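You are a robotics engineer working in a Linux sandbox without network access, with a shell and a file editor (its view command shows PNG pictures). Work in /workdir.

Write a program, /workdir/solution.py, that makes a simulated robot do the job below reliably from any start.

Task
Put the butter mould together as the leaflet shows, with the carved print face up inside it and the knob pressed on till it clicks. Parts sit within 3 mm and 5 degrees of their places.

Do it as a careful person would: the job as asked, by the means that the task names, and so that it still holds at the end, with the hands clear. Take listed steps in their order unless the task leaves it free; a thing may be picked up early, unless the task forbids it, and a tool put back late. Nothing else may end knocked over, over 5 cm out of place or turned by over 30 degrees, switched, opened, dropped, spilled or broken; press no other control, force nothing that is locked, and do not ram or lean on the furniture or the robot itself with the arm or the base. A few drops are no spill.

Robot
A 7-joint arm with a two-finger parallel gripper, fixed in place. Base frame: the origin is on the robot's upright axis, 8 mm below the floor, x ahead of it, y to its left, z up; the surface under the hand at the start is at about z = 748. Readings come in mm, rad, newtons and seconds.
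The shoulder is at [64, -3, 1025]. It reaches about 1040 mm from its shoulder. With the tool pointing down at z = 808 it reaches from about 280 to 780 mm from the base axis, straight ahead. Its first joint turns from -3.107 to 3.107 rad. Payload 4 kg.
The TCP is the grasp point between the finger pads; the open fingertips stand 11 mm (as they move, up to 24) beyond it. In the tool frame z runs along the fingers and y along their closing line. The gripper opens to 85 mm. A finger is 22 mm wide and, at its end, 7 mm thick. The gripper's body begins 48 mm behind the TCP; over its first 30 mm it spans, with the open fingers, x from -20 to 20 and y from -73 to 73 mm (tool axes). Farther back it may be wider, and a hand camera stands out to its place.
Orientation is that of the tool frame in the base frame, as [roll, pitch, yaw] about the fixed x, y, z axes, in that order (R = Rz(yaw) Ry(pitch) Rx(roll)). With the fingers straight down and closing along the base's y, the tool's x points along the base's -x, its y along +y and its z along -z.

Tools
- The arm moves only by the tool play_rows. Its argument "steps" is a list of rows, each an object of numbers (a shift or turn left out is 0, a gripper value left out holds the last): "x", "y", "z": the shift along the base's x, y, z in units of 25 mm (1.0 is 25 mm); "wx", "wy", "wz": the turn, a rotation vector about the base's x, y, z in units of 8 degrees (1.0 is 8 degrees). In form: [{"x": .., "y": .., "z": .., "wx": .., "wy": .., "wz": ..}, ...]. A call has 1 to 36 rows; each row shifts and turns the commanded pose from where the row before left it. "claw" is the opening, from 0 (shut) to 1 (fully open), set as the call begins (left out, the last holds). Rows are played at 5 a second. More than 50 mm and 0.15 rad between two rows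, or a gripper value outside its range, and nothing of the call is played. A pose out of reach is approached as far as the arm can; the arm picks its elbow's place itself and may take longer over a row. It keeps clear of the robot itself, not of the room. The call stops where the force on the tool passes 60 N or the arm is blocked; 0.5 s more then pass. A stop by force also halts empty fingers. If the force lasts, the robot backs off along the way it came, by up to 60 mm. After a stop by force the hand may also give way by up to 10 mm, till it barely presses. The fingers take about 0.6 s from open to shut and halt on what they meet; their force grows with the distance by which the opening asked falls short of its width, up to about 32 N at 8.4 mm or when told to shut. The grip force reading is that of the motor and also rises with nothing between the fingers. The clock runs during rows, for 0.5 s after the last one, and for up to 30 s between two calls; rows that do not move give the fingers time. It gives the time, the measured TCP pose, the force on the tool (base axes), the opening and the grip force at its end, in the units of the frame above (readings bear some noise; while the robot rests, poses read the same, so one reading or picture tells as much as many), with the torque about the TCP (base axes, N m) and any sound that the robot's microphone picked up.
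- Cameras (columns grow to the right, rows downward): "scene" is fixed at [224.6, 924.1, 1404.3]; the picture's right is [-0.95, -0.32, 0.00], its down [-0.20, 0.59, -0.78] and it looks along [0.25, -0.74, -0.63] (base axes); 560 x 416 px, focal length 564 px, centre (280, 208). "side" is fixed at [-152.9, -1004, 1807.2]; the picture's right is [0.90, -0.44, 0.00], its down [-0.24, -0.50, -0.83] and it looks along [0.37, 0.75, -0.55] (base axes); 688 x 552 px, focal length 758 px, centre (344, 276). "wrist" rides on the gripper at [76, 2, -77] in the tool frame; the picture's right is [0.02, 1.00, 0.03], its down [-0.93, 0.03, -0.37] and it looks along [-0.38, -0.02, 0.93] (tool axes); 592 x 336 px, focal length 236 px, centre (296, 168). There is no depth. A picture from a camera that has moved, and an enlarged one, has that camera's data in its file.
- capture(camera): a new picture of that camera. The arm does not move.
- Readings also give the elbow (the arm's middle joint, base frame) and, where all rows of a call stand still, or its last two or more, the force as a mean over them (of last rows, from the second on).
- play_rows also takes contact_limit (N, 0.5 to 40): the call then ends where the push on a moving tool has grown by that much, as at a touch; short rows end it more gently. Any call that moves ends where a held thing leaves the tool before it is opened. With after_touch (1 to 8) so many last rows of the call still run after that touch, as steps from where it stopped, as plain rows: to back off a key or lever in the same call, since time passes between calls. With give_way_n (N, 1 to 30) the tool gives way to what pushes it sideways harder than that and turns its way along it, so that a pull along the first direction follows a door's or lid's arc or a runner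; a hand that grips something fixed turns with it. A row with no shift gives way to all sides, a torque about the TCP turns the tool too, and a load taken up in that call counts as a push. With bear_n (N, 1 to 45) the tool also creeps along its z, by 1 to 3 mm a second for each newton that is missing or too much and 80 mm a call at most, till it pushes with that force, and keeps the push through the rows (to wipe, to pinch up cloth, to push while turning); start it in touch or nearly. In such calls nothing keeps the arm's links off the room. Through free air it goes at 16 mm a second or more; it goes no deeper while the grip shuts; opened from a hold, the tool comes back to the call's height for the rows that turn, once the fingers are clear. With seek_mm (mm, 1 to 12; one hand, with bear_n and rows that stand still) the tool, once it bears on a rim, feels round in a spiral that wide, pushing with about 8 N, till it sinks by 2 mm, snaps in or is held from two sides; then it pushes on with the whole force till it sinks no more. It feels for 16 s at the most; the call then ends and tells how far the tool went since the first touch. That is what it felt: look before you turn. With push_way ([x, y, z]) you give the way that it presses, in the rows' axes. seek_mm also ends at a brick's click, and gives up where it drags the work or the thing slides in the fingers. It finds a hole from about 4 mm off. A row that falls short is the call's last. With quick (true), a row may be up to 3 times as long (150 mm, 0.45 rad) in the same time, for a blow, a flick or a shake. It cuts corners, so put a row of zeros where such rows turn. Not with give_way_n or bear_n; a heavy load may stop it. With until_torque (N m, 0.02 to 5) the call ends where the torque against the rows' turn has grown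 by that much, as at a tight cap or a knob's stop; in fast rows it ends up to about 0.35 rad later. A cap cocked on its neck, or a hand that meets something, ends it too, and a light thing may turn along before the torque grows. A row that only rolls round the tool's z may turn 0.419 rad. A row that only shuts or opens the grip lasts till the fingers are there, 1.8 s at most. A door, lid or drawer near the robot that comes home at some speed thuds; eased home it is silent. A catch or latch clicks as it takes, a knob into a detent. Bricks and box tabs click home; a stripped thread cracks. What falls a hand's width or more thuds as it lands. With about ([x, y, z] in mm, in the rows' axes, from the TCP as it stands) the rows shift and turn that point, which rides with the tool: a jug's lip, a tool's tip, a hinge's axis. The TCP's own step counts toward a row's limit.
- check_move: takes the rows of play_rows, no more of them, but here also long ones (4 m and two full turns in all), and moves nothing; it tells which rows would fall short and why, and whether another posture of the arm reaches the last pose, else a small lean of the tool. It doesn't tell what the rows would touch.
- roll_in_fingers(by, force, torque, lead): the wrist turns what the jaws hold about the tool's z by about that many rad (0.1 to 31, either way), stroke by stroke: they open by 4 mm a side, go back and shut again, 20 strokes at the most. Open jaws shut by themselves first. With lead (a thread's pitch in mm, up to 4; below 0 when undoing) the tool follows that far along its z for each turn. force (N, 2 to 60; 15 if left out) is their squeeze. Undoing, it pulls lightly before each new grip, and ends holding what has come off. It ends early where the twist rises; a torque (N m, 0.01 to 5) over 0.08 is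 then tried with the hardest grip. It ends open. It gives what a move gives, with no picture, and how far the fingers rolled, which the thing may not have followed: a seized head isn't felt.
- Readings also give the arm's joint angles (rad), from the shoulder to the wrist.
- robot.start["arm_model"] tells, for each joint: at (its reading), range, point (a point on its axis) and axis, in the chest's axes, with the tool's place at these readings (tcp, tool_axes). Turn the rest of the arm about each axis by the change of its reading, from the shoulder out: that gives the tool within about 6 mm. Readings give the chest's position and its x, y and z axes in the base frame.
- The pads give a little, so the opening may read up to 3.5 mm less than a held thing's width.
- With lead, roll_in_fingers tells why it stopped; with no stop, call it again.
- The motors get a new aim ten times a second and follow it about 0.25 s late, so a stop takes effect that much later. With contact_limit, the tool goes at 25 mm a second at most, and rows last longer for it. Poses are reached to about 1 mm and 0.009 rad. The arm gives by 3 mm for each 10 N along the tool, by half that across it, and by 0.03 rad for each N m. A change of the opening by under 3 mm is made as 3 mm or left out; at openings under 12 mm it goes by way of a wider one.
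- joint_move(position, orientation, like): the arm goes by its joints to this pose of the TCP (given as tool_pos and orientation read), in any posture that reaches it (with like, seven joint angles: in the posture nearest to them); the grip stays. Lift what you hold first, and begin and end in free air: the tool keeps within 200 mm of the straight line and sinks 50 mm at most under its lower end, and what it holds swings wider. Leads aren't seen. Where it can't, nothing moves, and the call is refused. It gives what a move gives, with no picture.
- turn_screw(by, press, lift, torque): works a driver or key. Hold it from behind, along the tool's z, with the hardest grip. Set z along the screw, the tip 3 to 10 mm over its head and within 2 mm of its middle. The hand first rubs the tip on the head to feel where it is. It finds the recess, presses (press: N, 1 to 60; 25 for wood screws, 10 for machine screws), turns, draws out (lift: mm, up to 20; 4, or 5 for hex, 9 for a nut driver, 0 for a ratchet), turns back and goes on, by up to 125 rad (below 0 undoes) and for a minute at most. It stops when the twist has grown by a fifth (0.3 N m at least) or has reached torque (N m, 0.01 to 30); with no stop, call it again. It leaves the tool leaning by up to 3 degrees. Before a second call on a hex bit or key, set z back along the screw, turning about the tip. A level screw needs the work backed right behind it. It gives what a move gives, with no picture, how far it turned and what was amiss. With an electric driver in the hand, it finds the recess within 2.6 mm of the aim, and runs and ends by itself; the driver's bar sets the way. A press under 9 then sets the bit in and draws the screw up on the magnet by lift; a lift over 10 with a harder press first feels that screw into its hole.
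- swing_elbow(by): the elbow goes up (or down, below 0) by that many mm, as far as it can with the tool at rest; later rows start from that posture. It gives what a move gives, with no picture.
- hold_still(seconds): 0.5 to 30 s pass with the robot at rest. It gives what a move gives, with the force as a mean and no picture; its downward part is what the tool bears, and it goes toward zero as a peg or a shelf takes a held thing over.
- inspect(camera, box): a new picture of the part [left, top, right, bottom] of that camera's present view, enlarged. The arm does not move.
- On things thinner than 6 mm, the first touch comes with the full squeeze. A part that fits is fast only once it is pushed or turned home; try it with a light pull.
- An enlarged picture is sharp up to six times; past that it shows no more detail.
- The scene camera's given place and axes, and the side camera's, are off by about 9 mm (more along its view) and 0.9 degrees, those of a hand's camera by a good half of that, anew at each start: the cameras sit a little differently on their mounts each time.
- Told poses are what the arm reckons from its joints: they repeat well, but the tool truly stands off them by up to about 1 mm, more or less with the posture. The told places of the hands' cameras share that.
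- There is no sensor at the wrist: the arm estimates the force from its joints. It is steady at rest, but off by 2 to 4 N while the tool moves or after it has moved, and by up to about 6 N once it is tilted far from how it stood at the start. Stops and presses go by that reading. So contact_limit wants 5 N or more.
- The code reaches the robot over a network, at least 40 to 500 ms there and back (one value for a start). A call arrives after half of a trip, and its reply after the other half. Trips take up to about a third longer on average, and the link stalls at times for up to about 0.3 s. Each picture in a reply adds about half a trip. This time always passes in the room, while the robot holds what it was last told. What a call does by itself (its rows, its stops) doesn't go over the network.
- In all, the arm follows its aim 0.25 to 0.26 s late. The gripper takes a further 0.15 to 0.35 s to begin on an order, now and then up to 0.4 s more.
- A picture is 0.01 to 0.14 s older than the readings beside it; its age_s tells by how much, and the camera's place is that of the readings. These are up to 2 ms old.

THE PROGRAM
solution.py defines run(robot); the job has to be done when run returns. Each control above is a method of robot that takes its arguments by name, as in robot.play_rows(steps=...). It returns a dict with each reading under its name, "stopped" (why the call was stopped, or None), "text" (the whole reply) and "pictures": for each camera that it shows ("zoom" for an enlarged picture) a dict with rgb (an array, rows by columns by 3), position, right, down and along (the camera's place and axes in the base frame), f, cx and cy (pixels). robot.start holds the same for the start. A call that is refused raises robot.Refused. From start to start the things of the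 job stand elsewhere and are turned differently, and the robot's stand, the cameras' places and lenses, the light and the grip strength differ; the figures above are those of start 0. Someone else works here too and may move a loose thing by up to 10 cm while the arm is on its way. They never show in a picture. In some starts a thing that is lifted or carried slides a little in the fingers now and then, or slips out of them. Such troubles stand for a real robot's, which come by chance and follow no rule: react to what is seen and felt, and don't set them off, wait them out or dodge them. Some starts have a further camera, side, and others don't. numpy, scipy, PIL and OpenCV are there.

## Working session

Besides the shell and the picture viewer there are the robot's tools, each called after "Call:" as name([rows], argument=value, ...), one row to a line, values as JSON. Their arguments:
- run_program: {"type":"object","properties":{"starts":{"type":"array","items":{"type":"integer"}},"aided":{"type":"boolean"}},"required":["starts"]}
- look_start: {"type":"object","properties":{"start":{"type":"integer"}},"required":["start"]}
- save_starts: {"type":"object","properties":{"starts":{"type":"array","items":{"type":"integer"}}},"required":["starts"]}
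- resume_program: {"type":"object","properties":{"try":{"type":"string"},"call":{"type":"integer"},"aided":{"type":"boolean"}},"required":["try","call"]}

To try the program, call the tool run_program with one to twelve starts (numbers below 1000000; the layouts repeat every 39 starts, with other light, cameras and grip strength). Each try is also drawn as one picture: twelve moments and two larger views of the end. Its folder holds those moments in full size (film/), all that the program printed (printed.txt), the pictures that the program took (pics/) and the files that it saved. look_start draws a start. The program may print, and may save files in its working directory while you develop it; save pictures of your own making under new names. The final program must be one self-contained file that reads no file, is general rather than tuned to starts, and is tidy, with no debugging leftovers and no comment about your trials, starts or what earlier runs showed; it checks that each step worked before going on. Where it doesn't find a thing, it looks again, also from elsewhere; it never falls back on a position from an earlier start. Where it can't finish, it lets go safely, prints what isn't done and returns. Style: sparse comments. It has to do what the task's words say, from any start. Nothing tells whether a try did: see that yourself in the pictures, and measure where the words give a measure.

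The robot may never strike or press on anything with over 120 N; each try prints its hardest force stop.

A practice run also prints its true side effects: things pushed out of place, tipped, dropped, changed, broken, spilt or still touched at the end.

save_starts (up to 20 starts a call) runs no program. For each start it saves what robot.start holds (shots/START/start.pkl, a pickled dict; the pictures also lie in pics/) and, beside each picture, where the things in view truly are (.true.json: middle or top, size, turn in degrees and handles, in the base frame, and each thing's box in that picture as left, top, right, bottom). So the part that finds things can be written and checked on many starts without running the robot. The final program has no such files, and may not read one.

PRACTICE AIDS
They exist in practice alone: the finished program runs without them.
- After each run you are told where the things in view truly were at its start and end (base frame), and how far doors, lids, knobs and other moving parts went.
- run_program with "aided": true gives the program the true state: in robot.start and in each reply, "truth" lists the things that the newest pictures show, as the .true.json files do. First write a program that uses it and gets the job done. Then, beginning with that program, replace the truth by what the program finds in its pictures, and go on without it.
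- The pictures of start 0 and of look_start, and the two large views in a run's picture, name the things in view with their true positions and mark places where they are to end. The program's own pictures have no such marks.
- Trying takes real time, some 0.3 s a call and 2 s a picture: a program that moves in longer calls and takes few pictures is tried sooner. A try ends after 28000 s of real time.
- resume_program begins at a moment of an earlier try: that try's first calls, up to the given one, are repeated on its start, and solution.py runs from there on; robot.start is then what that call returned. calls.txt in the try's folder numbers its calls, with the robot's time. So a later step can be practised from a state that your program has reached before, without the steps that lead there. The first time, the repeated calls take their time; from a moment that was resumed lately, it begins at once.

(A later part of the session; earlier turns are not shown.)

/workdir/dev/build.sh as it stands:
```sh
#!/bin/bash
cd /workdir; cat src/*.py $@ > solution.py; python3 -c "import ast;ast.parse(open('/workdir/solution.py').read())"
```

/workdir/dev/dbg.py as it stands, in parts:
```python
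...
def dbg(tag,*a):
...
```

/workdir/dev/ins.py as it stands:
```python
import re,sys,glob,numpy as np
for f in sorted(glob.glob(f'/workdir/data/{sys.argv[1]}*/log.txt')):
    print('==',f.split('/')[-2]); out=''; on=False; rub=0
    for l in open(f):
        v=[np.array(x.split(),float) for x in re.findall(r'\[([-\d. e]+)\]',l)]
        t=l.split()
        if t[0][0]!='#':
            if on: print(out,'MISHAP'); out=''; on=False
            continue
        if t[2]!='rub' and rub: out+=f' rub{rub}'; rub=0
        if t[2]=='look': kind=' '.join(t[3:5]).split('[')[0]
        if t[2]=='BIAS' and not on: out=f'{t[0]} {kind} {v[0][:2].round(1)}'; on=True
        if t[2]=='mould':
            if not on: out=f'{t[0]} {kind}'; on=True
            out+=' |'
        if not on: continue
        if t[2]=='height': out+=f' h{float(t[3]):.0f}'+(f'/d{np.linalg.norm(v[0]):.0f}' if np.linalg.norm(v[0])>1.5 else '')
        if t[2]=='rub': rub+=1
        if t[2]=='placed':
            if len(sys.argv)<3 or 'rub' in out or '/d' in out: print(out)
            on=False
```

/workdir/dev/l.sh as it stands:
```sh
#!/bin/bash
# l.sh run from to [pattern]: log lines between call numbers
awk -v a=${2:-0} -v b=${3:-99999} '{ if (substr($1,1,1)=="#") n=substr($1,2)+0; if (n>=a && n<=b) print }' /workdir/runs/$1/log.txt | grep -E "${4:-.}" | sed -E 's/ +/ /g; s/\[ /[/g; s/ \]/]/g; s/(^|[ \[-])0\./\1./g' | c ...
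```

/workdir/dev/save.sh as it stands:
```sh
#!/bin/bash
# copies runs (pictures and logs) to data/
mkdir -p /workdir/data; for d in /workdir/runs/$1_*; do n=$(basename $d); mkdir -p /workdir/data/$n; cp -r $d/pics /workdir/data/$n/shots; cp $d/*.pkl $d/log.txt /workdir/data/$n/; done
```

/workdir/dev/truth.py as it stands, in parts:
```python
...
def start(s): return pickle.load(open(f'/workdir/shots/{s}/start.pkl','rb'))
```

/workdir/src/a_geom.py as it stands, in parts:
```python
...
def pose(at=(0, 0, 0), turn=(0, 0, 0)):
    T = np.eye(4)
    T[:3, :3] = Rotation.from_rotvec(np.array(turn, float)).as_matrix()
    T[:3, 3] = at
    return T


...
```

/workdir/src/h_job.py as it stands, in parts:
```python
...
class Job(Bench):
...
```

Call:
run_program(starts=[3021,3022,3028,3029,3030,3031])

```text
start 3021: the program ran to its end; ended at 517 s after 285 calls; force stops 0; side effects: none; picture: runs/031_start3021/film.png
truly, at the start (base frame, mm): mould base middle [469.0, 286.0, 761.0], turned -102.0 degrees; carved print middle [636.0, 141.0, 747.0], turned 94.0 degrees; side board middle [539.0, 606.0, 783.0], turned 132.0 degrees; end board middle [498.0, 569.0, 778.0], turned 132.0 degrees; dark yoke middle [332.0, 585.0, 763.0], turned 69.0 degrees; side board middle [559.0, -34.0, 783.0], turned -86.0 degrees; end board middle [505.0, -37.0, 778.0], turned 94.0 degrees; dark yoke middle [364.0, -42.0, 763.0], turned 135.0 degrees; butter plunger middle [744.0, 77.0, 783.0], turned -95.0 degrees; plunger knob middle [344.0, 381.0, 755.0], turned -170.0 degrees; draining block middle [498.0, 569.0, 750.0], turned -48.0 degrees
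truly, at the end (base frame, mm): mould base middle [469.0, 286.0, 761.0], turned -102.0 degrees; carved print middle [469.0, 287.0, 783.0], turned 78.0 degrees; side board middle [434.0, 294.0, 800.0], turned -102.0 degrees; end board middle [483.0, 347.0, 805.0], turned -12.0 degrees; dark yoke middle [487.0, 366.0, 827.0], turned -12.0 degrees; side board middle [505.0, 279.0, 800.0], turned 78.0 degrees; end board middle [456.0, 227.0, 805.0], turned 168.0 degrees; dark yoke middle [452.0, 208.0, 827.0], turned 168.0 degrees; butter plunger middle [470.0, 288.0, 835.0], turned 78.0 degrees; plunger knob middle [470.0, 288.0, 883.0], turned 170.0 degrees; draining block middle [504.0, -38.0, 750.0], turned -86.0 degrees; leaflet middle [819.0, 377.0, 872.0], turned -80.0 degrees
Looking again: the fingers missed the print.
#35 99s MISHAP
The butter mould is assembled and the knob has clicked.
cpu 56 s

start 3022: the program ran to its end; ended at 517 s after 273 calls; force stops 0; side effects: none; picture: runs/031_start3022/film.png
truly, at the start (base frame, mm): mould base middle [535.0, 19.0, 754.0], turned -100.0 degrees; carved print middle [707.0, 103.0, 740.0], turned -81.0 degrees; side board middle [543.0, 311.0, 776.0], turned 91.0 degrees; end board middle [488.0, 310.0, 771.0], turned 91.0 degrees; dark yoke middle [433.0, 309.0, 764.0], turned 91.0 degrees; side board middle [534.0, -281.0, 776.0], turned -112.0 degrees; end board middle [483.0, -261.0, 771.0], turned -113.0 degrees; dark yoke middle [385.0, -122.0, 755.0], turned -106.0 degrees; butter plunger middle [701.0, -270.0, 775.0], turned 146.0 degrees; plunger knob middle [649.0, -37.0, 748.0], turned -3.0 degrees; draining block middle [483.0, -261.0, 743.0], turned -112.0 degrees
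truly, at the end (base frame, mm): mould base middle [535.0, 19.0, 754.0], turned -100.0 degrees; carved print middle [535.0, 19.0, 776.0], turned -100.0 degrees; side board middle [570.0, 12.0, 793.0], turned 80.0 degrees; end board middle [546.0, 79.0, 798.0], turned -10.0 degrees; dark yoke middle [549.0, 99.0, 819.0], turned -10.0 degrees; side board middle [499.0, 25.0, 793.0], turned -100.0 degrees; end board middle [524.0, -41.0, 798.0], turned -10.0 degrees; dark yoke middle [520.0, -61.0, 819.0], turned -10.0 degrees; butter plunger middle [536.0, 19.0, 827.0], turned -100.0 degrees; plunger knob middle [536.0, 19.0, 876.0], turned 5.0 degrees; draining block middle [488.0, 310.0, 743.0], turned -89.0 degrees
The butter mould is assembled and the knob has clicked.
cpu 55 s

start 3028: the program ran to its end; ended at 480 s after 268 calls; force stops 0; side effects: none; picture: runs/031_start3028/film.png
truly, at the start (base frame, mm): mould base middle [481.0, 88.0, 769.0], turned -81.0 degrees; carved print middle [678.0, 138.0, 755.0], turned -77.0 degrees; side board middle [573.0, 388.0, 791.0], turned 86.0 degrees; end board middle [518.0, 393.0, 786.0], turned 86.0 degrees; dark yoke middle [350.0, 235.0, 770.0], turned -81.0 degrees; side board middle [508.0, -228.0, 791.0], turned -84.0 degrees; end board middle [454.0, -234.0, 786.0], turned 96.0 degrees; dark yoke middle [319.0, -117.0, 770.0], turned -69.0 degrees; butter plunger middle [643.0, -121.0, 790.0], turned -87.0 degrees; plunger knob middle [335.0, 29.0, 763.0], turned 159.0 degrees; draining block middle [454.0, -234.0, 758.0], turned -84.0 degrees
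truly, at the end (base frame, mm): mould base middle [481.0, 88.0, 769.0], turned -81.0 degrees; carved print middle [481.0, 88.0, 791.0], turned 99.0 degrees; side board middle [517.0, 94.0, 808.0], turned 99.0 degrees; end board middle [471.0, 149.0, 813.0], turned 9.0 degrees; dark yoke middle [468.0, 168.0, 834.0], turned -171.0 degrees; side board middle [445.0, 83.0, 808.0], turned -81.0 degrees; end board middle [491.0, 28.0, 813.0], turned -171.0 degrees; dark yoke middle [494.0, 8.0, 834.0], turned 9.0 degrees; butter plunger middle [482.0, 89.0, 842.0], turned -81.0 degrees; plunger knob middle [482.0, 89.0, 891.0], turned 109.0 degrees; draining block middle [454.0, -234.0, 758.0], turned -84.0 degrees; leaflet middle [830.0, -21.0, 880.0], turned -92.0 degrees
The butter mould is assembled and the knob has clicked.
cpu 55 s

start 3029: the program ran to its end; ended at 426 s after 259 calls; force stops 0; side effects: none; picture: runs/031_start3029/film.png
truly, at the start (base frame, mm): mould base middle [469.0, 143.0, 765.0], turned -93.0 degrees; carved print middle [687.0, 299.0, 751.0], turned -109.0 degrees; side board middle [565.0, 418.0, 787.0], turned 94.0 degrees; end board middle [510.0, 415.0, 782.0], turned -84.0 degrees; dark yoke middle [652.0, 409.0, 766.0], turned 3.0 degrees; side board middle [489.0, -131.0, 787.0], turned -84.0 degrees; end board middle [435.0, -137.0, 782.0], turned 96.0 degrees; dark yoke middle [335.0, 48.0, 766.0], turned 94.0 degrees; butter plunger middle [616.0, -51.0, 786.0], turned -58.0 degrees; plunger knob middle [664.0, 166.0, 759.0], turned -101.0 degrees; draining block middle [435.0, -137.0, 754.0], turned -84.0 degrees; lard crock middle [874.0, -277.0, 793.0], turned -48.0 degrees; sour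 cream crock middle [784.0, -459.0, 818.0], turned -39.0 degrees
truly, at the end (base frame, mm): mould base middle [469.0, 143.0, 765.0], turned -93.0 degrees; carved print middle [469.0, 144.0, 787.0], turned -93.0 degrees; side board middle [505.0, 142.0, 804.0], turned 87.0 degrees; end board middle [471.0, 205.0, 809.0], turned 178.0 degrees; dark yoke middle [473.0, 224.0, 831.0], turned -2.0 degrees; side board middle [433.0, 145.0, 804.0], turned -93.0 degrees; end board middle [466.0, 82.0, 809.0], turned 178.0 degrees; dark yoke middle [465.0, 63.0, 831.0], turned -3.0 degrees; butter plunger middle [470.0, 144.0, 838.0], turned -93.0 degrees; plunger knob middle [470.0, 144.0, 887.0], turned -80.0 degrees; draining block middle [510.0, 414.0, 754.0], turned -86.0 degrees; draining block middle [435.0, -137.0, 754.0], turned -84.0 degrees
The butter mould is assembled and the knob has clicked.
cpu 62 s

start 3030: the program ran to its end; ended at 511 s after 279 calls; force stops 0; side effects: none; picture: runs/031_start3030/film.png
truly, at the start (base frame, mm): mould base middle [559.0, 128.0, 758.0], turned -89.0 degrees; carved print middle [699.0, 301.0, 744.0], turned 140.0 degrees; side board middle [585.0, 421.0, 780.0], turned 94.0 degrees; end board middle [530.0, 417.0, 775.0], turned 94.0 degrees; dark yoke middle [414.0, 262.0, 759.0], turned 117.0 degrees; side board middle [637.0, -216.0, 780.0], turned -94.0 degrees; end board middle [582.0, -212.0, 775.0], turned 86.0 degrees; dark yoke middle [448.0, -121.0, 759.0], turned 93.0 degrees; butter plunger middle [740.0, 5.0, 779.0], turned -102.0 degrees; plunger knob middle [688.0, 86.0, 752.0], turned -9.0 degrees; draining block middle [530.0, 417.0, 747.0], turned -86.0 degrees
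truly, at the end (base frame, mm): mould base middle [559.0, 128.0, 758.0], turned -89.0 degrees; carved print middle [560.0, 128.0, 780.0], turned -89.0 degrees; side board middle [596.0, 129.0, 797.0], turned 91.0 degrees; end board middle [558.0, 190.0, 802.0], turned 1.0 degrees; dark yoke middle [558.0, 210.0, 823.0], turned 1.0 degrees; side board middle [523.0, 127.0, 797.0], turned -89.0 degrees; end board middle [561.0, 67.0, 802.0], turned -179.0 degrees; dark yoke middle [562.0, 47.0, 823.0], turned -179.0 degrees; butter plunger middle [561.0, 129.0, 831.0], turned -89.0 degrees; plunger knob middle [561.0, 129.0, 880.0], turned -17.0 degrees; draining block middle [530.0, 417.0, 747.0], turned -86.0 degrees
The butter mould is assembled and the knob has clicked.
cpu 62 s

start 3031: the program ran to its end; ended at 547 s after 281 calls; force stops 0; side effects: none; picture: runs/031_start3031/film.png
truly, at the start (base frame, mm): mould base middle [475.0, 117.0, 754.0], turned -93.0 degrees; carved print middle [609.0, 318.0, 740.0], turned -103.0 degrees; side board middle [499.0, 376.0, 776.0], turned 86.0 degrees; end board middle [444.0, 379.0, 771.0], turned -92.0 degrees; dark yoke middle [310.0, 440.0, 755.0], turned 88.0 degrees; side board middle [509.0, -173.0, 776.0], turned -87.0 degrees; end board middle [454.0, -177.0, 771.0], turned -85.0 degrees; dark yoke middle [345.0, -74.0, 755.0], turned -89.0 degrees; butter plunger middle [632.0, -112.0, 775.0], turned -112.0 degrees; plunger knob middle [355.0, 162.0, 748.0], turned -5.0 degrees; draining block middle [444.0, 379.0, 743.0], turned -94.0 degrees
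truly, at the end (base frame, mm): mould base middle [475.0, 117.0, 754.0], turned -93.0 degrees; carved print middle [475.0, 118.0, 776.0], turned -93.0 degrees; side board middle [511.0, 115.0, 793.0], turned 87.0 degrees; end board middle [478.0, 178.0, 798.0], turned 177.0 degrees; dark yoke middle [480.0, 198.0, 819.0], turned -3.0 degrees; side board middle [439.0, 119.0, 793.0], turned -93.0 degrees; end board middle [471.0, 56.0, 798.0], turned -3.0 degrees; dark yoke middle [470.0, 36.0, 819.0], turned -3.0 degrees; butter plunger middle [476.0, 118.0, 827.0], turned -93.0 degrees; plunger knob middle [476.0, 118.0, 876.0], turned 101.0 degrees; draining block middle [454.0, -177.0, 743.0], turned -87.0 degrees
#34 104s down FAIL [ 4.7 -1.   7.5] [-0.003 -0.021 -0.003]  F [4.3, -2.0, 9.3] op 74.5  [0.429, 1.066, -0.222, 1.065, 0.244, 1.019, 0.67]
Looking again: the fingers didn't get round the print.
#34 104s MISHAP
The butter mould is assembled and the knob has clicked.
cpu 61 s
```

```bash
cd /workdir && dev/save.sh 031 >/dev/null 2>&1; grep -h -B2 -A1 "paid out" data/031_*/log.txt | grep -v "^--\|inhand" | sed 's/ \+/ /g' | cut -c1-140 | head -40; grep -h " press " data/031_*/log.txt | sed 's/ \+/ /g'| cut -c1-150; W=150 dev/l.sh 031_start3031 28 50 | grep -v "way round"
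```

```text
#179 346s lower [-0.2 0.1 -3.8] [-0.002 0.004 0.001] F [-0.2, -0.7, -0.1] op 13.6 
#182 347s paid out 23.66 [ 0.808 0.047 0.589 -0. 0.011 0.001]
#187 354s placed yoke [ 0.737 0.285 0.449 0.004 -0.001 0. ] 0.81
#206 385s lower [ 0.4 0.2 -2.8] [ 0.003 -0.001 -0.001] F [-0.6, 0.6, -0.5] op 14.0 
#209 386s paid out 14.2 [ 0.5 -0.334 0.858 0.001 -0.001 0.006]
#214 393s placed yoke [ 0.111 0.615 0.621 0.003 -0.002 0.006] 0.85
#169 329s rival 0.78 0.81
#169 329s paid out 21.28 [ 0.107 -0.285 0.551 0. 0.01 -0.004]
#174 337s placed yoke [ 0.423 -0.452 0.103 -0.003 -0.005 -0.004] 0.84
#194 373s lower [ 0.5 -0.1 -2.8] [ 0.002 0.004 -0.002] F [-1.0, -0.5, 1.9] op 13.7 
#197 375s paid out 23.42 [-0.552 0.263 1.274 0. -0.003 0.004]
#202 383s placed yoke [-0.255 0.456 0.36 0.007 -0.003 0.003] 0.82
#166 315s lower [-0.3 0.3 -3.1] [-0.001 0.001 -0.004] F [-1.0, 1.1, 0.0] op 13.7 
#169 317s paid out 23.91 [ 0.152 -0.393 0.766 0. 0.004 -0.003]
#174 324s placed yoke [ 0.409 0.077 0.458 0.001 -0.003 -0.004] 0.82
#191 353s lower [-0.3 -0.4 -3. ] [ 0. -0.001 -0.002] F [-0.1, -0.2, -0.3] op 14.1 
#194 355s paid out 21.07 [-0.01 -0.046 0.851 -0.001 0.004 -0.003]
#199 362s placed yoke [ 0.233 -0.097 0.505 0.001 0.001 -0. ] 0.84
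#155 271s lower [ 0.2 -0.3 -3.5] [ 0.004 0. -0.006] F [1.8, -0.4, 1.1] op 13.7 
#158 273s paid out 24.56 [ 0.547 -0.389 0.804 0.001 -0.002 -0.001]
#163 280s placed yoke [ 0.225 0.003 0.677 0.005 -0. 0. ] 0.8
#183 311s lower [ 0. 0.1 -3.9] [ 0.001 -0.001 0.003] F [1.2, 0.2, -0.5] op 14.0 
#186 313s paid out 19.26 [ 0.153 -0.191 0.905 0.003 -0.004 0.003]
#191 320s placed yoke [-0.122 0.219 0.198 0.006 -0.001 0.001] 0.86
#174 330s lower [ 0.4 -0.1 -2.7] [ 0.001 0.001 -0.001] F [-1.1, -0.9, 1.0] op 13.7 
#177 332s paid out 22.13 [-0.017 0.356 0.967 -0. 0.004 0. ]
#182 340s placed yoke [ 0.056 0.016 0.36 -0.001 0.003 0.003] 0.78
#206 380s lower [ 0.2 1. -3.4] [-0.001 0.001 -0.002] F [-1.1, -0.5, -0.2] op 13.7 
#209 382s paid out 21.93 [ 0.314 0.227 0.976 0.001 0.004 -0.002]
#214 389s placed yoke [ 0.201 0.606 0.922 0.004 -0.001 -0.005] 0.78
#185 377s lower [ 0.2 -0.1 -2.9] [-0.004 0.001 0.001] F [0.0, -0.1, -0.9] op 14.0 
#188 379s paid out 12.78 [ 0.033 -0.159 1.074 0.002 0.003 0.003]
#193 387s placed yoke [ 0.002 -0.126 0.781 0.004 0.004 0.004] 0.75
#208 416s lower [ 0.2 -0.4 -3.7] [ 0.002 -0.002 -0. ] F [-1.0, 0.5, 0.2] op 14.0 
#211 418s paid out 12.29 [0.008 0.04 0.739 0.002 0.007 0.001]
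#216 425s placed yoke [-0.05 0.223 0.553 0. 0.003 0.002] 0.78
#269 485s press [-0.1 -0.7 -1.6] [ 0.002 -0.009 0. ] F [-2.6, -1.4, 27.4] op 0.0 [('heard', 'snap')] 
#259 484s press [-0.4 -0.1 3. ] [ 0.002 -0.011 -0.001] F [-3.2, 1.5, 25.3] op 0.0 [('heard', 'snap')] 
#253 448s press [ 0.2 0.7 -1.7] [ 0.001 -0.007 0.003] F [-3.0, 0.2, 25.2] op 0.0 [('heard', 'snap')] 
#244 396s press [-0.2 -0.3 -1.3] [ 0.007 -0.006 -0.001] F [-0.7, -0.9, 25.4] op 0.0 [('heard', 'snap')] 
#263 472s press [-0.6 0.2 -1.6] [ 0.002 -0.009 0.004] F [-2.9, -1.4, 26.8] op 0.0 [('heard', 'snap')] 
#266 514s press [0.6 0.1 3.5] [ 0. -0.007 -0. ] F [-2.1, -0.4, 25.6] op 0.0 [('heard', 'snap')] 
#31 96s look print [.115 -.097 -.549 . .001 -.001] .92 lean .09 .7
#34 104s down FAIL [4.7 -1. 7.5] [-.003 -.021 -.003] F [4.3, -2.0, 9.3] op 74.5 [.429, 1.066, -.222, 1.065, .244, 1.019, .67]
Looking again: the fingers didn't get round the print.
#34 104s MISHAP
#46 130s tracked [.049 -.217 .166 -. -. -.001] .9 159.49
#46 130s reviewed block [-.075 -.038 -.154 .002 . -.] .92 104.35
#46 130s reviewed side board [-.041 .109 -.167 -. . -.] .88 125.12
#46 130s rival .13 .28
#46 130s reviewed print [-10.593 -13.772 -.116 . -. -.019] .28 72.96
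#46 130s reviewed end board [-.349 .525 -.86 -. -.001 .005] .87 62.07
#46 130s upright print [647. 262. 739.] .92
#46 130s known 0 placed; missing []
#49 141s look print [.09 -.387 -.381 .001 . -.001] .88 lean .22 .71
```

```bash
cd /workdir && cat dev/bias.py; cat > dev/bias2.py <<'E'
_locate=Job._locate if hasattr(Job,'_locate') else Job.locate_mould
_bias={}
def _biased(self,guides):
    T=_locate(self,guides)
    if self.held.kind!='yoke': return T
    rng=_bias.setdefault('r',np.random.default_rng(int(abs(self.arm.robot.start['pictures']['wrist']['rgb'].sum()))))
    b=_bias.setdefault(len(self.placed),np.array([rng.choice((-1,1))*rng.uniform(1.6,3.0),rng.uniform(-1.8,1.8),0]))
    dbg('BIAS',b)
    return T@pose(b)
Job.locate_mould=_biased
E
dev/build.sh dev/dbg.py dev/bias2.py dev/wrap.py
```

```text
_locate=Job.locate_mould
_bias={}
def _biased(self,guides):
    rng=_bias.setdefault('r',np.random.default_rng(int(abs(self.arm.robot.start['pictures']['wrist']['rgb'].sum()))))
    a=rng.random()*6.28
    b=_bias.setdefault(len(self.placed),2.2*np.array([np.cos(a),np.sin(a),0]))
    dbg('BIAS',self.held.kind,b,0)
    return _locate(self,guides)@pose(b)
Job.locate_mould=_biased
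```

Call:
run_program(starts=[3032,3033,3039])

```text
start 3032: the program ran to its end; ended at 700 s after 394 calls; force stops 0; side effects: none; picture: runs/032_start3032/film.png
truly, at the start (base frame, mm): mould base middle [521.0, 134.0, 768.0], turned -74.0 degrees; carved print middle [667.0, 240.0, 754.0], turned 106.0 degrees; side board middle [578.0, 458.0, 790.0], turned 114.0 degrees; end board middle [528.0, 436.0, 785.0], turned 114.0 degrees; dark yoke middle [396.0, 321.0, 769.0], turned -141.0 degrees; side board middle [637.0, -135.0, 790.0], turned -90.0 degrees; end board middle [582.0, -135.0, 785.0], turned 90.0 degrees; dark yoke middle [433.0, -103.0, 769.0], turned -38.0 degrees; butter plunger middle [740.0, -29.0, 789.0], turned -178.0 degrees; plunger knob middle [710.0, -112.0, 762.0], turned 108.0 degrees; draining block middle [528.0, 436.0, 757.0], turned -66.0 degrees
truly, at the end (base frame, mm): mould base middle [521.0, 134.0, 768.0], turned -74.0 degrees; carved print middle [521.0, 135.0, 790.0], turned 106.0 degrees; side board middle [486.0, 125.0, 807.0], turned -74.0 degrees; end board middle [505.0, 193.0, 812.0], turned 16.0 degrees; dark yoke middle [499.0, 213.0, 833.0], turned -164.0 degrees; side board middle [556.0, 145.0, 807.0], turned 106.0 degrees; end board middle [538.0, 76.0, 812.0], turned -164.0 degrees; dark yoke middle [543.0, 57.0, 833.0], turned 16.0 degrees; butter plunger middle [522.0, 135.0, 841.0], turned -74.0 degrees; plunger knob middle [522.0, 135.0, 890.0], turned 136.0 degrees; draining block middle [528.0, 436.0, 757.0], turned -66.0 degrees
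The butter mould is assembled and the knob has clicked.
cpu 66 s

start 3033: the program ran to its end; ended at 571 s after 338 calls; force stops 0; side effects: none; picture: runs/032_start3033/film.png
truly, at the start (base frame, mm): mould base middle [509.0, 105.0, 770.0], turned -96.0 degrees; carved print middle [721.0, 140.0, 756.0], turned -82.0 degrees; side board middle [666.0, 368.0, 792.0], turned 57.0 degrees; end board middle [620.0, 397.0, 787.0], turned 57.0 degrees; dark yoke middle [574.0, 427.0, 781.0], turned 57.0 degrees; side board middle [585.0, -175.0, 792.0], turned -97.0 degrees; end board middle [531.0, -168.0, 787.0], turned 83.0 degrees; dark yoke middle [419.0, -287.0, 772.0], turned 108.0 degrees; butter plunger middle [711.0, -6.0, 792.0], turned 110.0 degrees; plunger knob middle [407.0, -132.0, 764.0], turned -13.0 degrees; draining block middle [531.0, -168.0, 759.0], turned -97.0 degrees
truly, at the end (base frame, mm): mould base middle [509.0, 105.0, 770.0], turned -97.0 degrees; carved print middle [509.0, 105.0, 792.0], turned -97.0 degrees; side board middle [473.0, 110.0, 809.0], turned -97.0 degrees; end board middle [515.0, 166.0, 814.0], turned -7.0 degrees; dark yoke middle [518.0, 186.0, 836.0], turned -7.0 degrees; side board middle [545.0, 101.0, 809.0], turned 83.0 degrees; end board middle [502.0, 45.0, 814.0], turned 173.0 degrees; dark yoke middle [500.0, 25.0, 836.0], turned 173.0 degrees; butter plunger middle [510.0, 106.0, 844.0], turned 83.0 degrees; plunger knob middle [510.0, 106.0, 892.0], turned 18.0 degrees; draining block middle [531.0, -168.0, 759.0], turned -97.0 degrees
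The butter mould is assembled and the knob has clicked.
cpu 66 s

start 3039: the program ran to its end; ended at 623 s after 345 calls; force stops 0; side effects: none; picture: runs/032_start3039/film.png
truly, at the start (base frame, mm): mould base middle [516.0, 18.0, 770.0], turned -75.0 degrees; carved print middle [698.0, 90.0, 756.0], turned -108.0 degrees; side board middle [558.0, 292.0, 792.0], turned 65.0 degrees; end board middle [508.0, 316.0, 787.0], turned 65.0 degrees; dark yoke middle [458.0, 339.0, 780.0], turned 65.0 degrees; side board middle [524.0, -265.0, 792.0], turned -77.0 degrees; end board middle [470.0, -277.0, 787.0], turned 103.0 degrees; dark yoke middle [359.0, -291.0, 755.0], turned 102.0 degrees; butter plunger middle [662.0, -129.0, 791.0], turned -120.0 degrees; plunger knob middle [382.0, 13.0, 764.0], turned 112.0 degrees; draining block middle [470.0, -277.0, 759.0], turned -77.0 degrees
truly, at the end (base frame, mm): mould base middle [516.0, 18.0, 770.0], turned -75.0 degrees; carved print middle [516.0, 18.0, 792.0], turned 105.0 degrees; side board middle [551.0, 27.0, 809.0], turned 105.0 degrees; end board middle [501.0, 77.0, 814.0], turned 15.0 degrees; dark yoke middle [496.0, 96.0, 836.0], turned 15.0 degrees; side board middle [481.0, 9.0, 809.0], turned -75.0 degrees; end board middle [532.0, -41.0, 814.0], turned -165.0 degrees; dark yoke middle [537.0, -61.0, 836.0], turned 15.0 degrees; butter plunger middle [518.0, 17.0, 843.0], turned -75.0 degrees; plunger knob middle [518.0, 17.0, 892.0], turned -177.0 degrees; draining block middle [470.0, -277.0, 759.0], turned -77.0 degrees
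The butter mould is assembled and the knob has clicked.
cpu 63 s
```

```bash
cd /workdir && dev/save.sh 032 >/dev/null 2>&1; grep -h "BIAS\|paid out\|retaken\|placed yoke" data/032_*/log.txt | sed 's/ \+/ /g' | cut -c1-100 | uniq -f2 -c | head -50; python3 dev/ins.py 032 | grep yoke
```

```text
      1 #176 345s BIAS [2.345 1.546 0. ]
      1 #181 353s paid out 22.3 [ 0.991 -0.964 8.22 0.003 0.003 0.004]
      1 #185 358s retaken [0.963 0.288 7.778 0.001 0.005 0.004]
      2 #205 385s BIAS [2.345 1.546 0. ]
      1 #233 430s placed yoke [-0.165 0.527 0.586 -0. 0.001 0.004] 0.78
      1 #246 451s BIAS [-2.203 -1.247 0. ]
      1 #256 465s paid out 22.82 [-0.158 0.918 7.759 0.002 -0.022 0.004]
      1 #260 470s retaken [-0.48 -0.509 8.808 0.002 0.001 -0. ]
      2 #283 501s BIAS [-2.203 -1.247 0. ]
      1 #330 573s placed yoke [-0.407 0.589 0.861 -0.002 -0.001 0.003] 0.82
      1 #167 307s BIAS [ 2.518 -0.119 0. ]
      1 #177 320s paid out 21.47 [ 0.435 -1.206 4.593 0.003 -0.009 0.008]
      1 #181 324s retaken [ 0.315 0.923 8.709 -0.003 0.003 0.001]
      2 #185 327s BIAS [ 2.518 -0.119 0. ]
      1 #216 372s placed yoke [ 0.072 0.222 1.125 -0.009 0.001 0.001] 0.78
      1 #229 395s BIAS [-2.062 1.655 0. ]
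      1 #235 403s paid out 15.32 [ 1.289 1.103 7.726 -0.005 0.001 0.003]
      1 #239 407s retaken [ 2.07 0.01 9.348 0.002 -0.006 0.007]
      1 #264 442s placed yoke [-0.14 0.243 0.418 -0.011 -0.002 -0.003] 0.78
      1 #174 325s BIAS [-1.834 -0.574 0. ]
      1 #180 334s paid out 20.43 [-0.984 1.328 0.999 -0.006 -0. -0.001]
      1 #185 342s placed yoke [ 0.546 -0.521 0.359 -0.004 -0.003 0.001] 0.82
      1 #235 446s BIAS [-1.915 1.034 0. ]
      1 #245 458s paid out 23.04 [ 0.959 0.582 8.156 0.001 -0.011 0. ]
      1 #249 463s retaken [ 0.903 0.261 8.719 0.002 -0.004 -0.002]
      1 #270 493s placed yoke [-0.476 -0.672 0.345 -0.006 -0.003 -0.001] 0.91
#176 yoke  | h8 rub10 | h9 rub10 |
#246 yoke  | h9 rub10 | h9 rub10 | h9 rub9
#167 yoke  | | h9 rub10 |
#229 yoke  | h9 rub10
#174 yoke  |
#235 yoke  | h9 rub7
```

```bash
cd /workdir && dev/build.sh dev/dbg.py dev/wrap.py && grep -c BIAS solution.py
```

```text
0
```

Call:
run_program(starts=[3034,3035,3036,3037,3038,3040,3041,3042,3052,3054,3059,3063])

```text
start 3034: the program ran to its end; ended at 489 s after 261 calls; force stops 0; side effects: none; picture: runs/033_start3034/film.png
truly, at the start (base frame, mm): mould base middle [551.0, 97.0, 755.0], turned -96.0 degrees; carved print middle [746.0, 128.0, 741.0], turned 114.0 degrees; side board middle [642.0, 404.0, 777.0], turned 95.0 degrees; end board middle [587.0, 400.0, 772.0], turned 95.0 degrees; dark yoke middle [439.0, 279.0, 756.0], turned 100.0 degrees; side board middle [550.0, -209.0, 777.0], turned -90.0 degrees; end board middle [495.0, -209.0, 772.0], turned 90.0 degrees; dark yoke middle [712.0, -249.0, 756.0], turned -73.0 degrees; butter plunger middle [728.0, 3.0, 776.0], turned 124.0 degrees; plunger knob middle [408.0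, 9.0, 749.0], turned 10.0 degrees; draining block middle [495.0, -209.0, 744.0], turned -90.0 degrees
truly, at the end (base frame, mm): mould base middle [551.0, 97.0, 755.0], turned -96.0 degrees; carved print middle [552.0, 97.0, 777.0], turned -96.0 degrees; side board middle [515.0, 100.0, 794.0], turned -96.0 degrees; end board middle [558.0, 157.0, 799.0], turned -6.0 degrees; dark yoke middle [560.0, 177.0, 820.0], turned -6.0 degrees; side board middle [587.0, 92.0, 794.0], turned 84.0 degrees; end board middle [545.0, 36.0, 799.0], turned 174.0 degrees; dark yoke middle [543.0, 16.0, 820.0], turned -6.0 degrees; butter plunger middle [552.0, 96.0, 828.0], turned 84.0 degrees; plunger knob middle [552.0, 96.0, 877.0], turned 71.0 degrees; draining block middle [495.0, -209.0, 744.0], turned -90.0 degrees
The butter mould is assembled and the knob has clicked.
cpu 62 s

start 3035: the program ran to its end; ended at 471 s after 270 calls; force stops 0; side effects: none; picture: runs/033_start3035/film.png
truly, at the start (base frame, mm): mould base middle [498.0, 184.0, 764.0], turned -95.0 degrees; carved print middle [722.0, 468.0, 750.0], turned -106.0 degrees; side board middle [569.0, 484.0, 786.0], turned 105.0 degrees; end board middle [516.0, 470.0, 781.0], turned 105.0 degrees; dark yoke middle [346.0, 322.0, 766.0], turned -95.0 degrees; side board middle [519.0, -104.0, 786.0], turned -99.0 degrees; end board middle [465.0, -96.0, 781.0], turned 81.0 degrees; dark yoke middle [384.0, 22.0, 766.0], turned -151.0 degrees; butter plunger middle [649.0, 149.0, 786.0], turned 64.0 degrees; plunger knob middle [616.0, 0.0, 758.0], turned -43.0 degrees; draining block middle [516.0, 470.0, 753.0], turned -75.0 degrees
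truly, at the end (base frame, mm): mould base middle [498.0, 184.0, 764.0], turned -95.0 degrees; carved print middle [498.0, 183.0, 786.0], turned -95.0 degrees; side board middle [462.0, 187.0, 803.0], turned -95.0 degrees; end board middle [503.0, 245.0, 808.0], turned -5.0 degrees; dark yoke middle [505.0, 265.0, 830.0], turned 175.0 degrees; side board middle [534.0, 181.0, 803.0], turned 85.0 degrees; end board middle [493.0, 124.0, 808.0], turned 175.0 degrees; dark yoke middle [492.0, 103.0, 830.0], turned 175.0 degrees; butter plunger middle [500.0, 184.0, 838.0], turned 85.0 degrees; plunger knob middle [500.0, 184.0, 886.0], turned -26.0 degrees; draining block middle [465.0, -96.0, 753.0], turned -99.0 degrees; leaflet middle [865.0, 139.0, 875.0], turned -95.0 degrees
The butter mould is assembled and the knob has clicked.
cpu 64 s

start 3036: the program ran to its end; ended at 497 s after 338 calls; force stops 0; side effects: none; picture: runs/033_start3036/film.png
truly, at the start (base frame, mm): mould base middle [509.0, 90.0, 771.0], turned -99.0 degrees; carved print middle [678.0, 259.0, 757.0], turned 176.0 degrees; side board middle [562.0, 348.0, 793.0], turned 83.0 degrees; end board middle [507.0, 355.0, 788.0], turned 83.0 degrees; dark yoke middle [412.0, 420.0, 772.0], turned 80.0 degrees; side board middle [551.0, -195.0, 793.0], turned -98.0 degrees; end board middle [496.0, -188.0, 788.0], turned 83.0 degrees; dark yoke middle [380.0, 34.0, 772.0], turned -111.0 degrees; butter plunger middle [678.0, -158.0, 792.0], turned -48.0 degrees; plunger knob middle [690.0, -20.0, 765.0], turned -88.0 degrees; draining block middle [507.0, 355.0, 760.0], turned -97.0 degrees
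truly, at the end (base frame, mm): mould base middle [509.0, 90.0, 771.0], turned -99.0 degrees; carved print middle [510.0, 91.0, 793.0], turned -99.0 degrees; side board middle [545.0, 85.0, 810.0], turned 81.0 degrees; end board middle [519.0, 150.0, 815.0], turned -9.0 degrees; dark yoke middle [522.0, 170.0, 836.0], turned -9.0 degrees; side board middle [474.0, 96.0, 810.0], turned -99.0 degrees; end board middle [500.0, 30.0, 815.0], turned 171.0 degrees; dark yoke middle [497.0, 11.0, 836.0], turned 171.0 degrees; butter plunger middle [511.0, 91.0, 844.0], turned -99.0 degrees; plunger knob middle [511.0, 91.0, 893.0], turned -70.0 degrees; draining block middle [496.0, -188.0, 760.0], turned -98.0 degrees
The butter mould is assembled and the knob has clicked.
cpu 74 s

start 3037: the program ran to its end; ended at 432 s after 260 calls; force stops 0; side effects: none; picture: runs/033_start3037/film.png
truly, at the start (base frame, mm): mould base middle [418.0, 245.0, 760.0], turned -93.0 degrees; carved print middle [625.0, 446.0, 746.0], turned 67.0 degrees; side board middle [476.0, 560.0, 782.0], turned 102.0 degrees; end board middle [422.0, 549.0, 777.0], turned 102.0 degrees; dark yoke middle [303.0, 367.0, 762.0], turned -97.0 degrees; side board middle [554.0, -13.0, 782.0], turned -77.0 degrees; end board middle [500.0, -25.0, 777.0], turned 103.0 degrees; dark yoke middle [348.0, -29.0, 762.0], turned -76.0 degrees; butter plunger middle [653.0, 43.0, 782.0], turned -53.0 degrees; plunger knob middle [583.0, 559.0, 754.0], turned -6.0 degrees; draining block middle [500.0, -25.0, 749.0], turned -77.0 degrees
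truly, at the end (base frame, mm): mould base middle [418.0, 245.0, 760.0], turned -93.0 degrees; carved print middle [418.0, 245.0, 782.0], turned 87.0 degrees; side board middle [382.0, 247.0, 799.0], turned -92.0 degrees; end board middle [421.0, 306.0, 804.0], turned -3.0 degrees; dark yoke middle [421.0, 326.0, 826.0], turned 177.0 degrees; side board middle [454.0, 243.0, 799.0], turned 87.0 degrees; end board middle [415.0, 184.0, 804.0], turned 177.0 degrees; dark yoke middle [414.0, 164.0, 826.0], turned -3.0 degrees; butter plunger middle [418.0, 245.0, 834.0], turned -93.0 degrees; plunger knob middle [418.0, 245.0, 883.0], turned -36.0 degrees; draining block middle [422.0, 549.0, 749.0], turned -78.0 degrees
The butter mould is assembled and the knob has clicked.
cpu 62 s

start 3038: the program ran to its end; ended at 420 s after 271 calls; force stops 0; side effects: none; picture: runs/033_start3038/film.png
truly, at the start (base frame, mm): mould base middle [511.0, 195.0, 760.0], turned -96.0 degrees; carved print middle [664.0, 458.0, 746.0], turned 31.0 degrees; side board middle [508.0, 512.0, 782.0], turned 107.0 degrees; end board middle [455.0, 496.0, 777.0], turned 107.0 degrees; dark yoke middle [330.0, 505.0, 762.0], turned -70.0 degrees; side board middle [565.0, -84.0, 782.0], turned -80.0 degrees; end board middle [511.0, -94.0, 777.0], turned 100.0 degrees; dark yoke middle [658.0, -123.0, 762.0], turned 22.0 degrees; butter plunger middle [643.0, 170.0, 782.0], turned -92.0 degrees; plunger knob middle [361.0, 140.0, 754.0], turned 14.0 degrees; draining block middle [511.0, -94.0, 749.0], turned -80.0 degrees
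truly, at the end (base frame, mm): mould base middle [511.0, 195.0, 760.0], turned -96.0 degrees; carved print middle [511.0, 195.0, 782.0], turned 84.0 degrees; side board middle [547.0, 192.0, 799.0], turned 84.0 degrees; end board middle [517.0, 256.0, 804.0], turned -5.0 degrees; dark yoke middle [519.0, 276.0, 826.0], turned 174.0 degrees; side board middle [475.0, 199.0, 799.0], turned -96.0 degrees; end board middle [505.0, 135.0, 804.0], turned 174.0 degrees; dark yoke middle [503.0, 115.0, 826.0], turned -6.0 degrees; butter plunger middle [512.0, 195.0, 834.0], turned -96.0 degrees; plunger knob middle [512.0, 195.0, 882.0], turned -10.0 degrees; draining block middle [511.0, -94.0, 749.0], turned -80.0 degrees
The butter mould is assembled and the knob has clicked.
cpu 61 s

start 3040: the program ran to its end; ended at 439 s after 262 calls; force stops 0; side effects: none; picture: runs/033_start3040/film.png
truly, at the start (base frame, mm): mould base middle [474.0, 146.0, 765.0], turned -71.0 degrees; carved print middle [667.0, 183.0, 751.0], turned -172.0 degrees; side board middle [422.0, -138.0, 787.0], turned -89.0 degrees; end board middle [477.0, -137.0, 782.0], turned -89.0 degrees; dark yoke middle [350.0, 435.0, 766.0], turned 76.0 degrees; side board middle [468.0, 429.0, 787.0], turned 113.0 degrees; end board middle [518.0, 450.0, 782.0], turned -67.0 degrees; dark yoke middle [569.0, 472.0, 775.0], turned -67.0 degrees; butter plunger middle [690.0, 21.0, 786.0], turned 121.0 degrees; plunger knob middle [374.0, 27.0, 759.0], turned -14.0 degrees; draining block middle [477.0, -137.0, 754.0], turned 91.0 degrees; draining block middle [518.0, 450.0, 754.0], turned 113.0 degrees
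truly, at the end (base frame, mm): mould base middle [474.0, 146.0, 765.0], turned -71.0 degrees; carved print middle [475.0, 146.0, 787.0], turned -71.0 degrees; side board middle [440.0, 134.0, 804.0], turned -71.0 degrees; end board middle [494.0, 89.0, 809.0], turned 19.0 degrees; dark yoke middle [448.0, 223.0, 830.0], turned 19.0 degrees; side board middle [509.0, 158.0, 804.0], turned 109.0 degrees; end board middle [455.0, 204.0, 809.0], turned -161.0 degrees; dark yoke middle [501.0, 69.0, 830.0], turned -161.0 degrees; butter plunger middle [476.0, 146.0, 838.0], turned 109.0 degrees; plunger knob middle [476.0, 146.0, 887.0], turned 33.0 degrees; draining block middle [518.0, 450.0, 754.0], turned 113.0 degrees
The butter mould is assembled and the knob has clicked.
cpu 65 s

start 3041: the program ran to its end; ended at 622 s after 335 calls; force stops 0; side effects: none; picture: runs/033_start3041/film.png
truly, at the start (base frame, mm): mould base middle [466.0, 267.0, 763.0], turned -93.0 degrees; carved print middle [672.0, 369.0, 749.0], turned -98.0 degrees; side board middle [569.0, 573.0, 785.0], turned 102.0 degrees; end board middle [515.0, 561.0, 780.0], turned 102.0 degrees; dark yoke middle [389.0, 479.0, 765.0], turned 70.0 degrees; side board middle [665.0, -33.0, 785.0], turned -91.0 degrees; end board middle [610.0, -32.0, 780.0], turned 89.0 degrees; dark yoke middle [412.0, 67.0, 765.0], turned -143.0 degrees; butter plunger middle [655.0, 165.0, 785.0], turned 0.0 degrees; plunger knob middle [682.0, 272.0, 757.0], turned 164.0 degrees; draining block middle [610.0, -32.0, 752.0], turned -91.0 degrees
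truly, at the end (base frame, mm): mould base middle [466.0, 267.0, 763.0], turned -93.0 degrees; carved print middle [466.0, 267.0, 785.0], turned -93.0 degrees; side board middle [430.0, 269.0, 802.0], turned -93.0 degrees; end board middle [469.0, 328.0, 807.0], turned -3.0 degrees; dark yoke middle [470.0, 348.0, 829.0], turned -3.0 degrees; side board middle [502.0, 265.0, 802.0], turned 87.0 degrees; end board middle [462.0, 206.0, 807.0], turned 177.0 degrees; dark yoke middle [461.0, 186.0, 829.0], turned 177.0 degrees; butter plunger middle [467.0, 266.0, 837.0], turned 87.0 degrees; plunger knob middle [467.0, 266.0, 885.0], turned 101.0 degrees; draining block middle [610.0, -32.0, 752.0], turned -91.0 degrees
Looking again: the knob slipped out of the fingers.
#228 399s MISHAP
#249 444s travel FAIL [109.1   6.  -39.2] [-0.002 -0.003  0.033] STOP F [0.4, 0.2, -1.2] op 0.0 [('stopped in row 6', 'the held thing left the tool; t
Looking again: the knob slipped out of the fingers.
#249 444s MISHAP
The butter mould is assembled and the knob has clicked.
cpu 96 s

start 3042: the program ran to its end; ended at 542 s after 268 calls; force stops 0; side effects: none; picture: runs/033_start3042/film.png
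truly, at the start (base frame, mm): mould base middle [458.0, 288.0, 770.0], turned 7.0 degrees; carved print middle [686.0, 369.0, 756.0], turned 127.0 degrees; side board middle [571.0, 528.0, 792.0], turned 98.0 degrees; end board middle [517.0, 521.0, 787.0], turned -84.0 degrees; dark yoke middle [389.0, 458.0, 771.0], turned 99.0 degrees; side board middle [522.0, -85.0, 792.0], turned -87.0 degrees; end board middle [467.0, -87.0, 787.0], turned 93.0 degrees; dark yoke middle [491.0, 144.0, 771.0], turned -11.0 degrees; butter plunger middle [634.0, -4.0, 791.0], turned -96.0 degrees; plunger knob middle [708.0, 152.0, 764.0], turned 163.0 degrees; draining block middle [467.0, -87.0, 759.0], turned -87.0 degrees
truly, at the end (base frame, mm): mould base middle [458.0, 288.0, 770.0], turned 7.0 degrees; carved print middle [458.0, 288.0, 792.0], turned -173.0 degrees; side board middle [453.0, 324.0, 809.0], turned -173.0 degrees; end board middle [518.0, 296.0, 814.0], turned -83.0 degrees; dark yoke middle [377.0, 278.0, 835.0], turned 97.0 degrees; side board middle [462.0, 252.0, 809.0], turned 7.0 degrees; end board middle [397.0, 281.0, 814.0], turned -83.0 degrees; dark yoke middle [538.0, 298.0, 835.0], turned 97.0 degrees; butter plunger middle [458.0, 289.0, 843.0], turned 7.0 degrees; plunger knob middle [458.0, 289.0, 892.0], turned -172.0 degrees; draining block middle [467.0, -87.0, 759.0], turned -87.0 degrees; draining block middle [517.0, 521.0, 759.0], turned -82.0 degrees
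The butter mould is assembled and the knob has clicked.
cpu 60 s

start 3052: the program ran to its end; ended at 460 s after 282 calls; force stops 0; side effects: none; picture: runs/033_start3052/film.png
truly, at the start (base frame, mm): mould base middle [532.0, 295.0, 764.0], turned 3.0 degrees; carved print middle [601.0, 529.0, 750.0], turned 127.0 degrees; side board middle [493.0, 561.0, 786.0], turned 95.0 degrees; end board middle [438.0, 556.0, 781.0], turned 95.0 degrees; dark yoke middle [346.0, 320.0, 766.0], turned -68.0 degrees; side board middle [530.0, -48.0, 786.0], turned -106.0 degrees; end board middle [477.0, -33.0, 781.0], turned 74.0 degrees; dark yoke middle [399.0, 56.0, 766.0], turned 62.0 degrees; butter plunger middle [659.0, 16.0, 786.0], turned -12.0 degrees; plunger knob middle [662.0, 138.0, 758.0], turned 53.0 degrees; draining block middle [477.0, -33.0, 753.0], turned -106.0 degrees
truly, at the end (base frame, mm): mould base middle [532.0, 295.0, 764.0], turned 3.0 degrees; carved print middle [533.0, 295.0, 786.0], turned 3.0 degrees; side board middle [534.0, 259.0, 803.0], turned 3.0 degrees; end board middle [471.0, 293.0, 808.0], turned 93.0 degrees; dark yoke middle [451.0, 291.0, 830.0], turned -87.0 degrees; side board middle [530.0, 331.0, 803.0], turned -177.0 degrees; end board middle [593.0, 298.0, 808.0], turned 93.0 degrees; dark yoke middle [613.0, 299.0, 830.0], turned 93.0 degrees; butter plunger middle [532.0, 295.0, 838.0], turned 3.0 degrees; plunger knob middle [532.0, 295.0, 887.0], turned 72.0 degrees; draining block middle [438.0, 556.0, 753.0], turned -85.0 degrees
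Looking again: the yoke slipped out of the fingers.
#182 300s MISHAP
The butter mould is assembled and the knob has clicked.
cpu 65 s

start 3054: the program ran to its end; ended at 507 s after 286 calls; force stops 0; side effects: none; picture: runs/033_start3054/film.png
truly, at the start (base frame, mm): mould base middle [636.0, 147.0, 769.0], turned 2.0 degrees; carved print middle [714.0, 416.0, 755.0], turned -40.0 degrees; side board middle [609.0, 462.0, 791.0], turned 92.0 degrees; end board middle [554.0, 460.0, 786.0], turned 92.0 degrees; dark yoke middle [421.0, 445.0, 770.0], turned 44.0 degrees; side board middle [651.0, -123.0, 791.0], turned -88.0 degrees; end board middle [596.0, -125.0, 786.0], turned 92.0 degrees; dark yoke middle [478.0, -120.0, 770.0], turned 100.0 degrees; butter plunger middle [761.0, -139.0, 790.0], turned 24.0 degrees; plunger knob middle [453.0, 279.0, 763.0], turned -18.0 degrees; draining block middle [554.0, 460.0, 758.0], turned -88.0 degrees
truly, at the end (base frame, mm): mould base middle [636.0, 147.0, 769.0], turned 2.0 degrees; carved print middle [636.0, 147.0, 791.0], turned 2.0 degrees; side board middle [635.0, 183.0, 808.0], turned -178.0 degrees; end board middle [575.0, 144.0, 813.0], turned 92.0 degrees; dark yoke middle [556.0, 144.0, 834.0], turned 92.0 degrees; side board middle [638.0, 111.0, 808.0], turned 2.0 degrees; end board middle [698.0, 149.0, 813.0], turned -88.0 degrees; dark yoke middle [717.0, 150.0, 834.0], turned -88.0 degrees; butter plunger middle [636.0, 147.0, 842.0], turned 2.0 degrees; plunger knob middle [636.0, 147.0, 891.0], turned -67.0 degrees; draining block middle [554.0, 460.0, 758.0], turned -88.0 degrees; leaflet middle [916.0, 211.0, 879.0], turned -91.0 degrees
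#38 99s travel FAIL [ 66.3 165.7   5.7] [-0.015  0.032 -0.467] STOP F [0.4, 1.3, -2.3] op 4.3 [('stopped in row 5', 'the held thing left the tool; the
Looking again: the print slipped out of the fingers.
#38 99s MISHAP
The butter mould is assembled and the knob has clicked.
cpu 62 s

start 3059: the program ran to its end; ended at 506 s after 298 calls; force stops 0; side effects: none; picture: runs/033_start3059/film.png
truly, at the start (base frame, mm): mould base middle [439.0, 158.0, 769.0], turned -73.0 degrees; carved print middle [647.0, 200.0, 755.0], turned 85.0 degrees; side board middle [452.0, 474.0, 791.0], turned 97.0 degrees; end board middle [398.0, 467.0, 786.0], turned 97.0 degrees; dark yoke middle [568.0, 338.0, 771.0], turned -88.0 degrees; side board middle [486.0, -145.0, 791.0], turned -90.0 degrees; end board middle [431.0, -145.0, 786.0], turned 90.0 degrees; dark yoke middle [308.0, -110.0, 754.0], turned 99.0 degrees; butter plunger middle [572.0, -54.0, 791.0], turned 73.0 degrees; plunger knob middle [633.0, 104.0, 763.0], turned -127.0 degrees; draining block middle [398.0, 467.0, 758.0], turned -83.0 degrees
truly, at the end (base frame, mm): mould base middle [439.0, 158.0, 769.0], turned -73.0 degrees; carved print middle [438.0, 158.0, 791.0], turned 107.0 degrees; side board middle [473.0, 169.0, 808.0], turned 107.0 degrees; end board middle [421.0, 216.0, 813.0], turned 17.0 degrees; dark yoke middle [415.0, 236.0, 835.0], turned -163.0 degrees; side board middle [404.0, 148.0, 808.0], turned -73.0 degrees; end board middle [456.0, 100.0, 813.0], turned -163.0 degrees; dark yoke middle [462.0, 81.0, 835.0], turned -163.0 degrees; butter plunger middle [440.0, 159.0, 843.0], turned 107.0 degrees; plunger knob middle [440.0, 159.0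, 891.0], turned -118.0 degrees; draining block middle [398.0, 467.0, 758.0], turned -83.0 degrees
The butter mould is assembled and the knob has clicked.
cpu 75 s

start 3063: the program ran to its end; ended at 621 s after 335 calls; force stops 0; side effects: none; picture: runs/033_start3063/film.png
truly, at the start (base frame, mm): mould base middle [591.0, 196.0, 761.0], turned 80.0 degrees; carved print middle [763.0, 114.0, 747.0], turned -115.0 degrees; side board middle [770.0, 485.0, 783.0], turned 80.0 degrees; end board middle [716.0, 494.0, 778.0], turned 80.0 degrees; dark yoke middle [533.0, 497.0, 762.0], turned 100.0 degrees; side board middle [636.0, -105.0, 783.0], turned -91.0 degrees; end board middle [581.0, -104.0, 778.0], turned 89.0 degrees; dark yoke middle [464.0, -42.0, 762.0], turned 92.0 degrees; butter plunger middle [738.0, -101.0, 782.0], turned 101.0 degrees; plunger knob middle [446.0, 199.0, 755.0], turned -9.0 degrees; draining block middle [581.0, -104.0, 750.0], turned -91.0 degrees
truly, at the end (base frame, mm): mould base middle [591.0, 196.0, 761.0], turned 80.0 degrees; carved print middle [591.0, 197.0, 783.0], turned -99.0 degrees; side board middle [555.0, 202.0, 800.0], turned -100.0 degrees; end board middle [600.0, 256.0, 805.0], turned -10.0 degrees; dark yoke middle [604.0, 276.0, 826.0], turned -10.0 degrees; side board middle [626.0, 190.0, 800.0], turned 80.0 degrees; end board middle [580.0, 136.0, 805.0], turned 170.0 degrees; dark yoke middle [577.0, 116.0, 826.0], turned 170.0 degrees; butter plunger middle [590.0, 195.0, 834.0], turned -100.0 degrees; plunger knob middle [590.0, 195.0, 883.0], turned -50.0 degrees; draining block middle [716.0, 494.0, 750.0], turned -100.0 degrees
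Looking again: the fingers missed the print.
#33 101s MISHAP
The butter mould is assembled and the knob has clicked.
cpu 72 s
```

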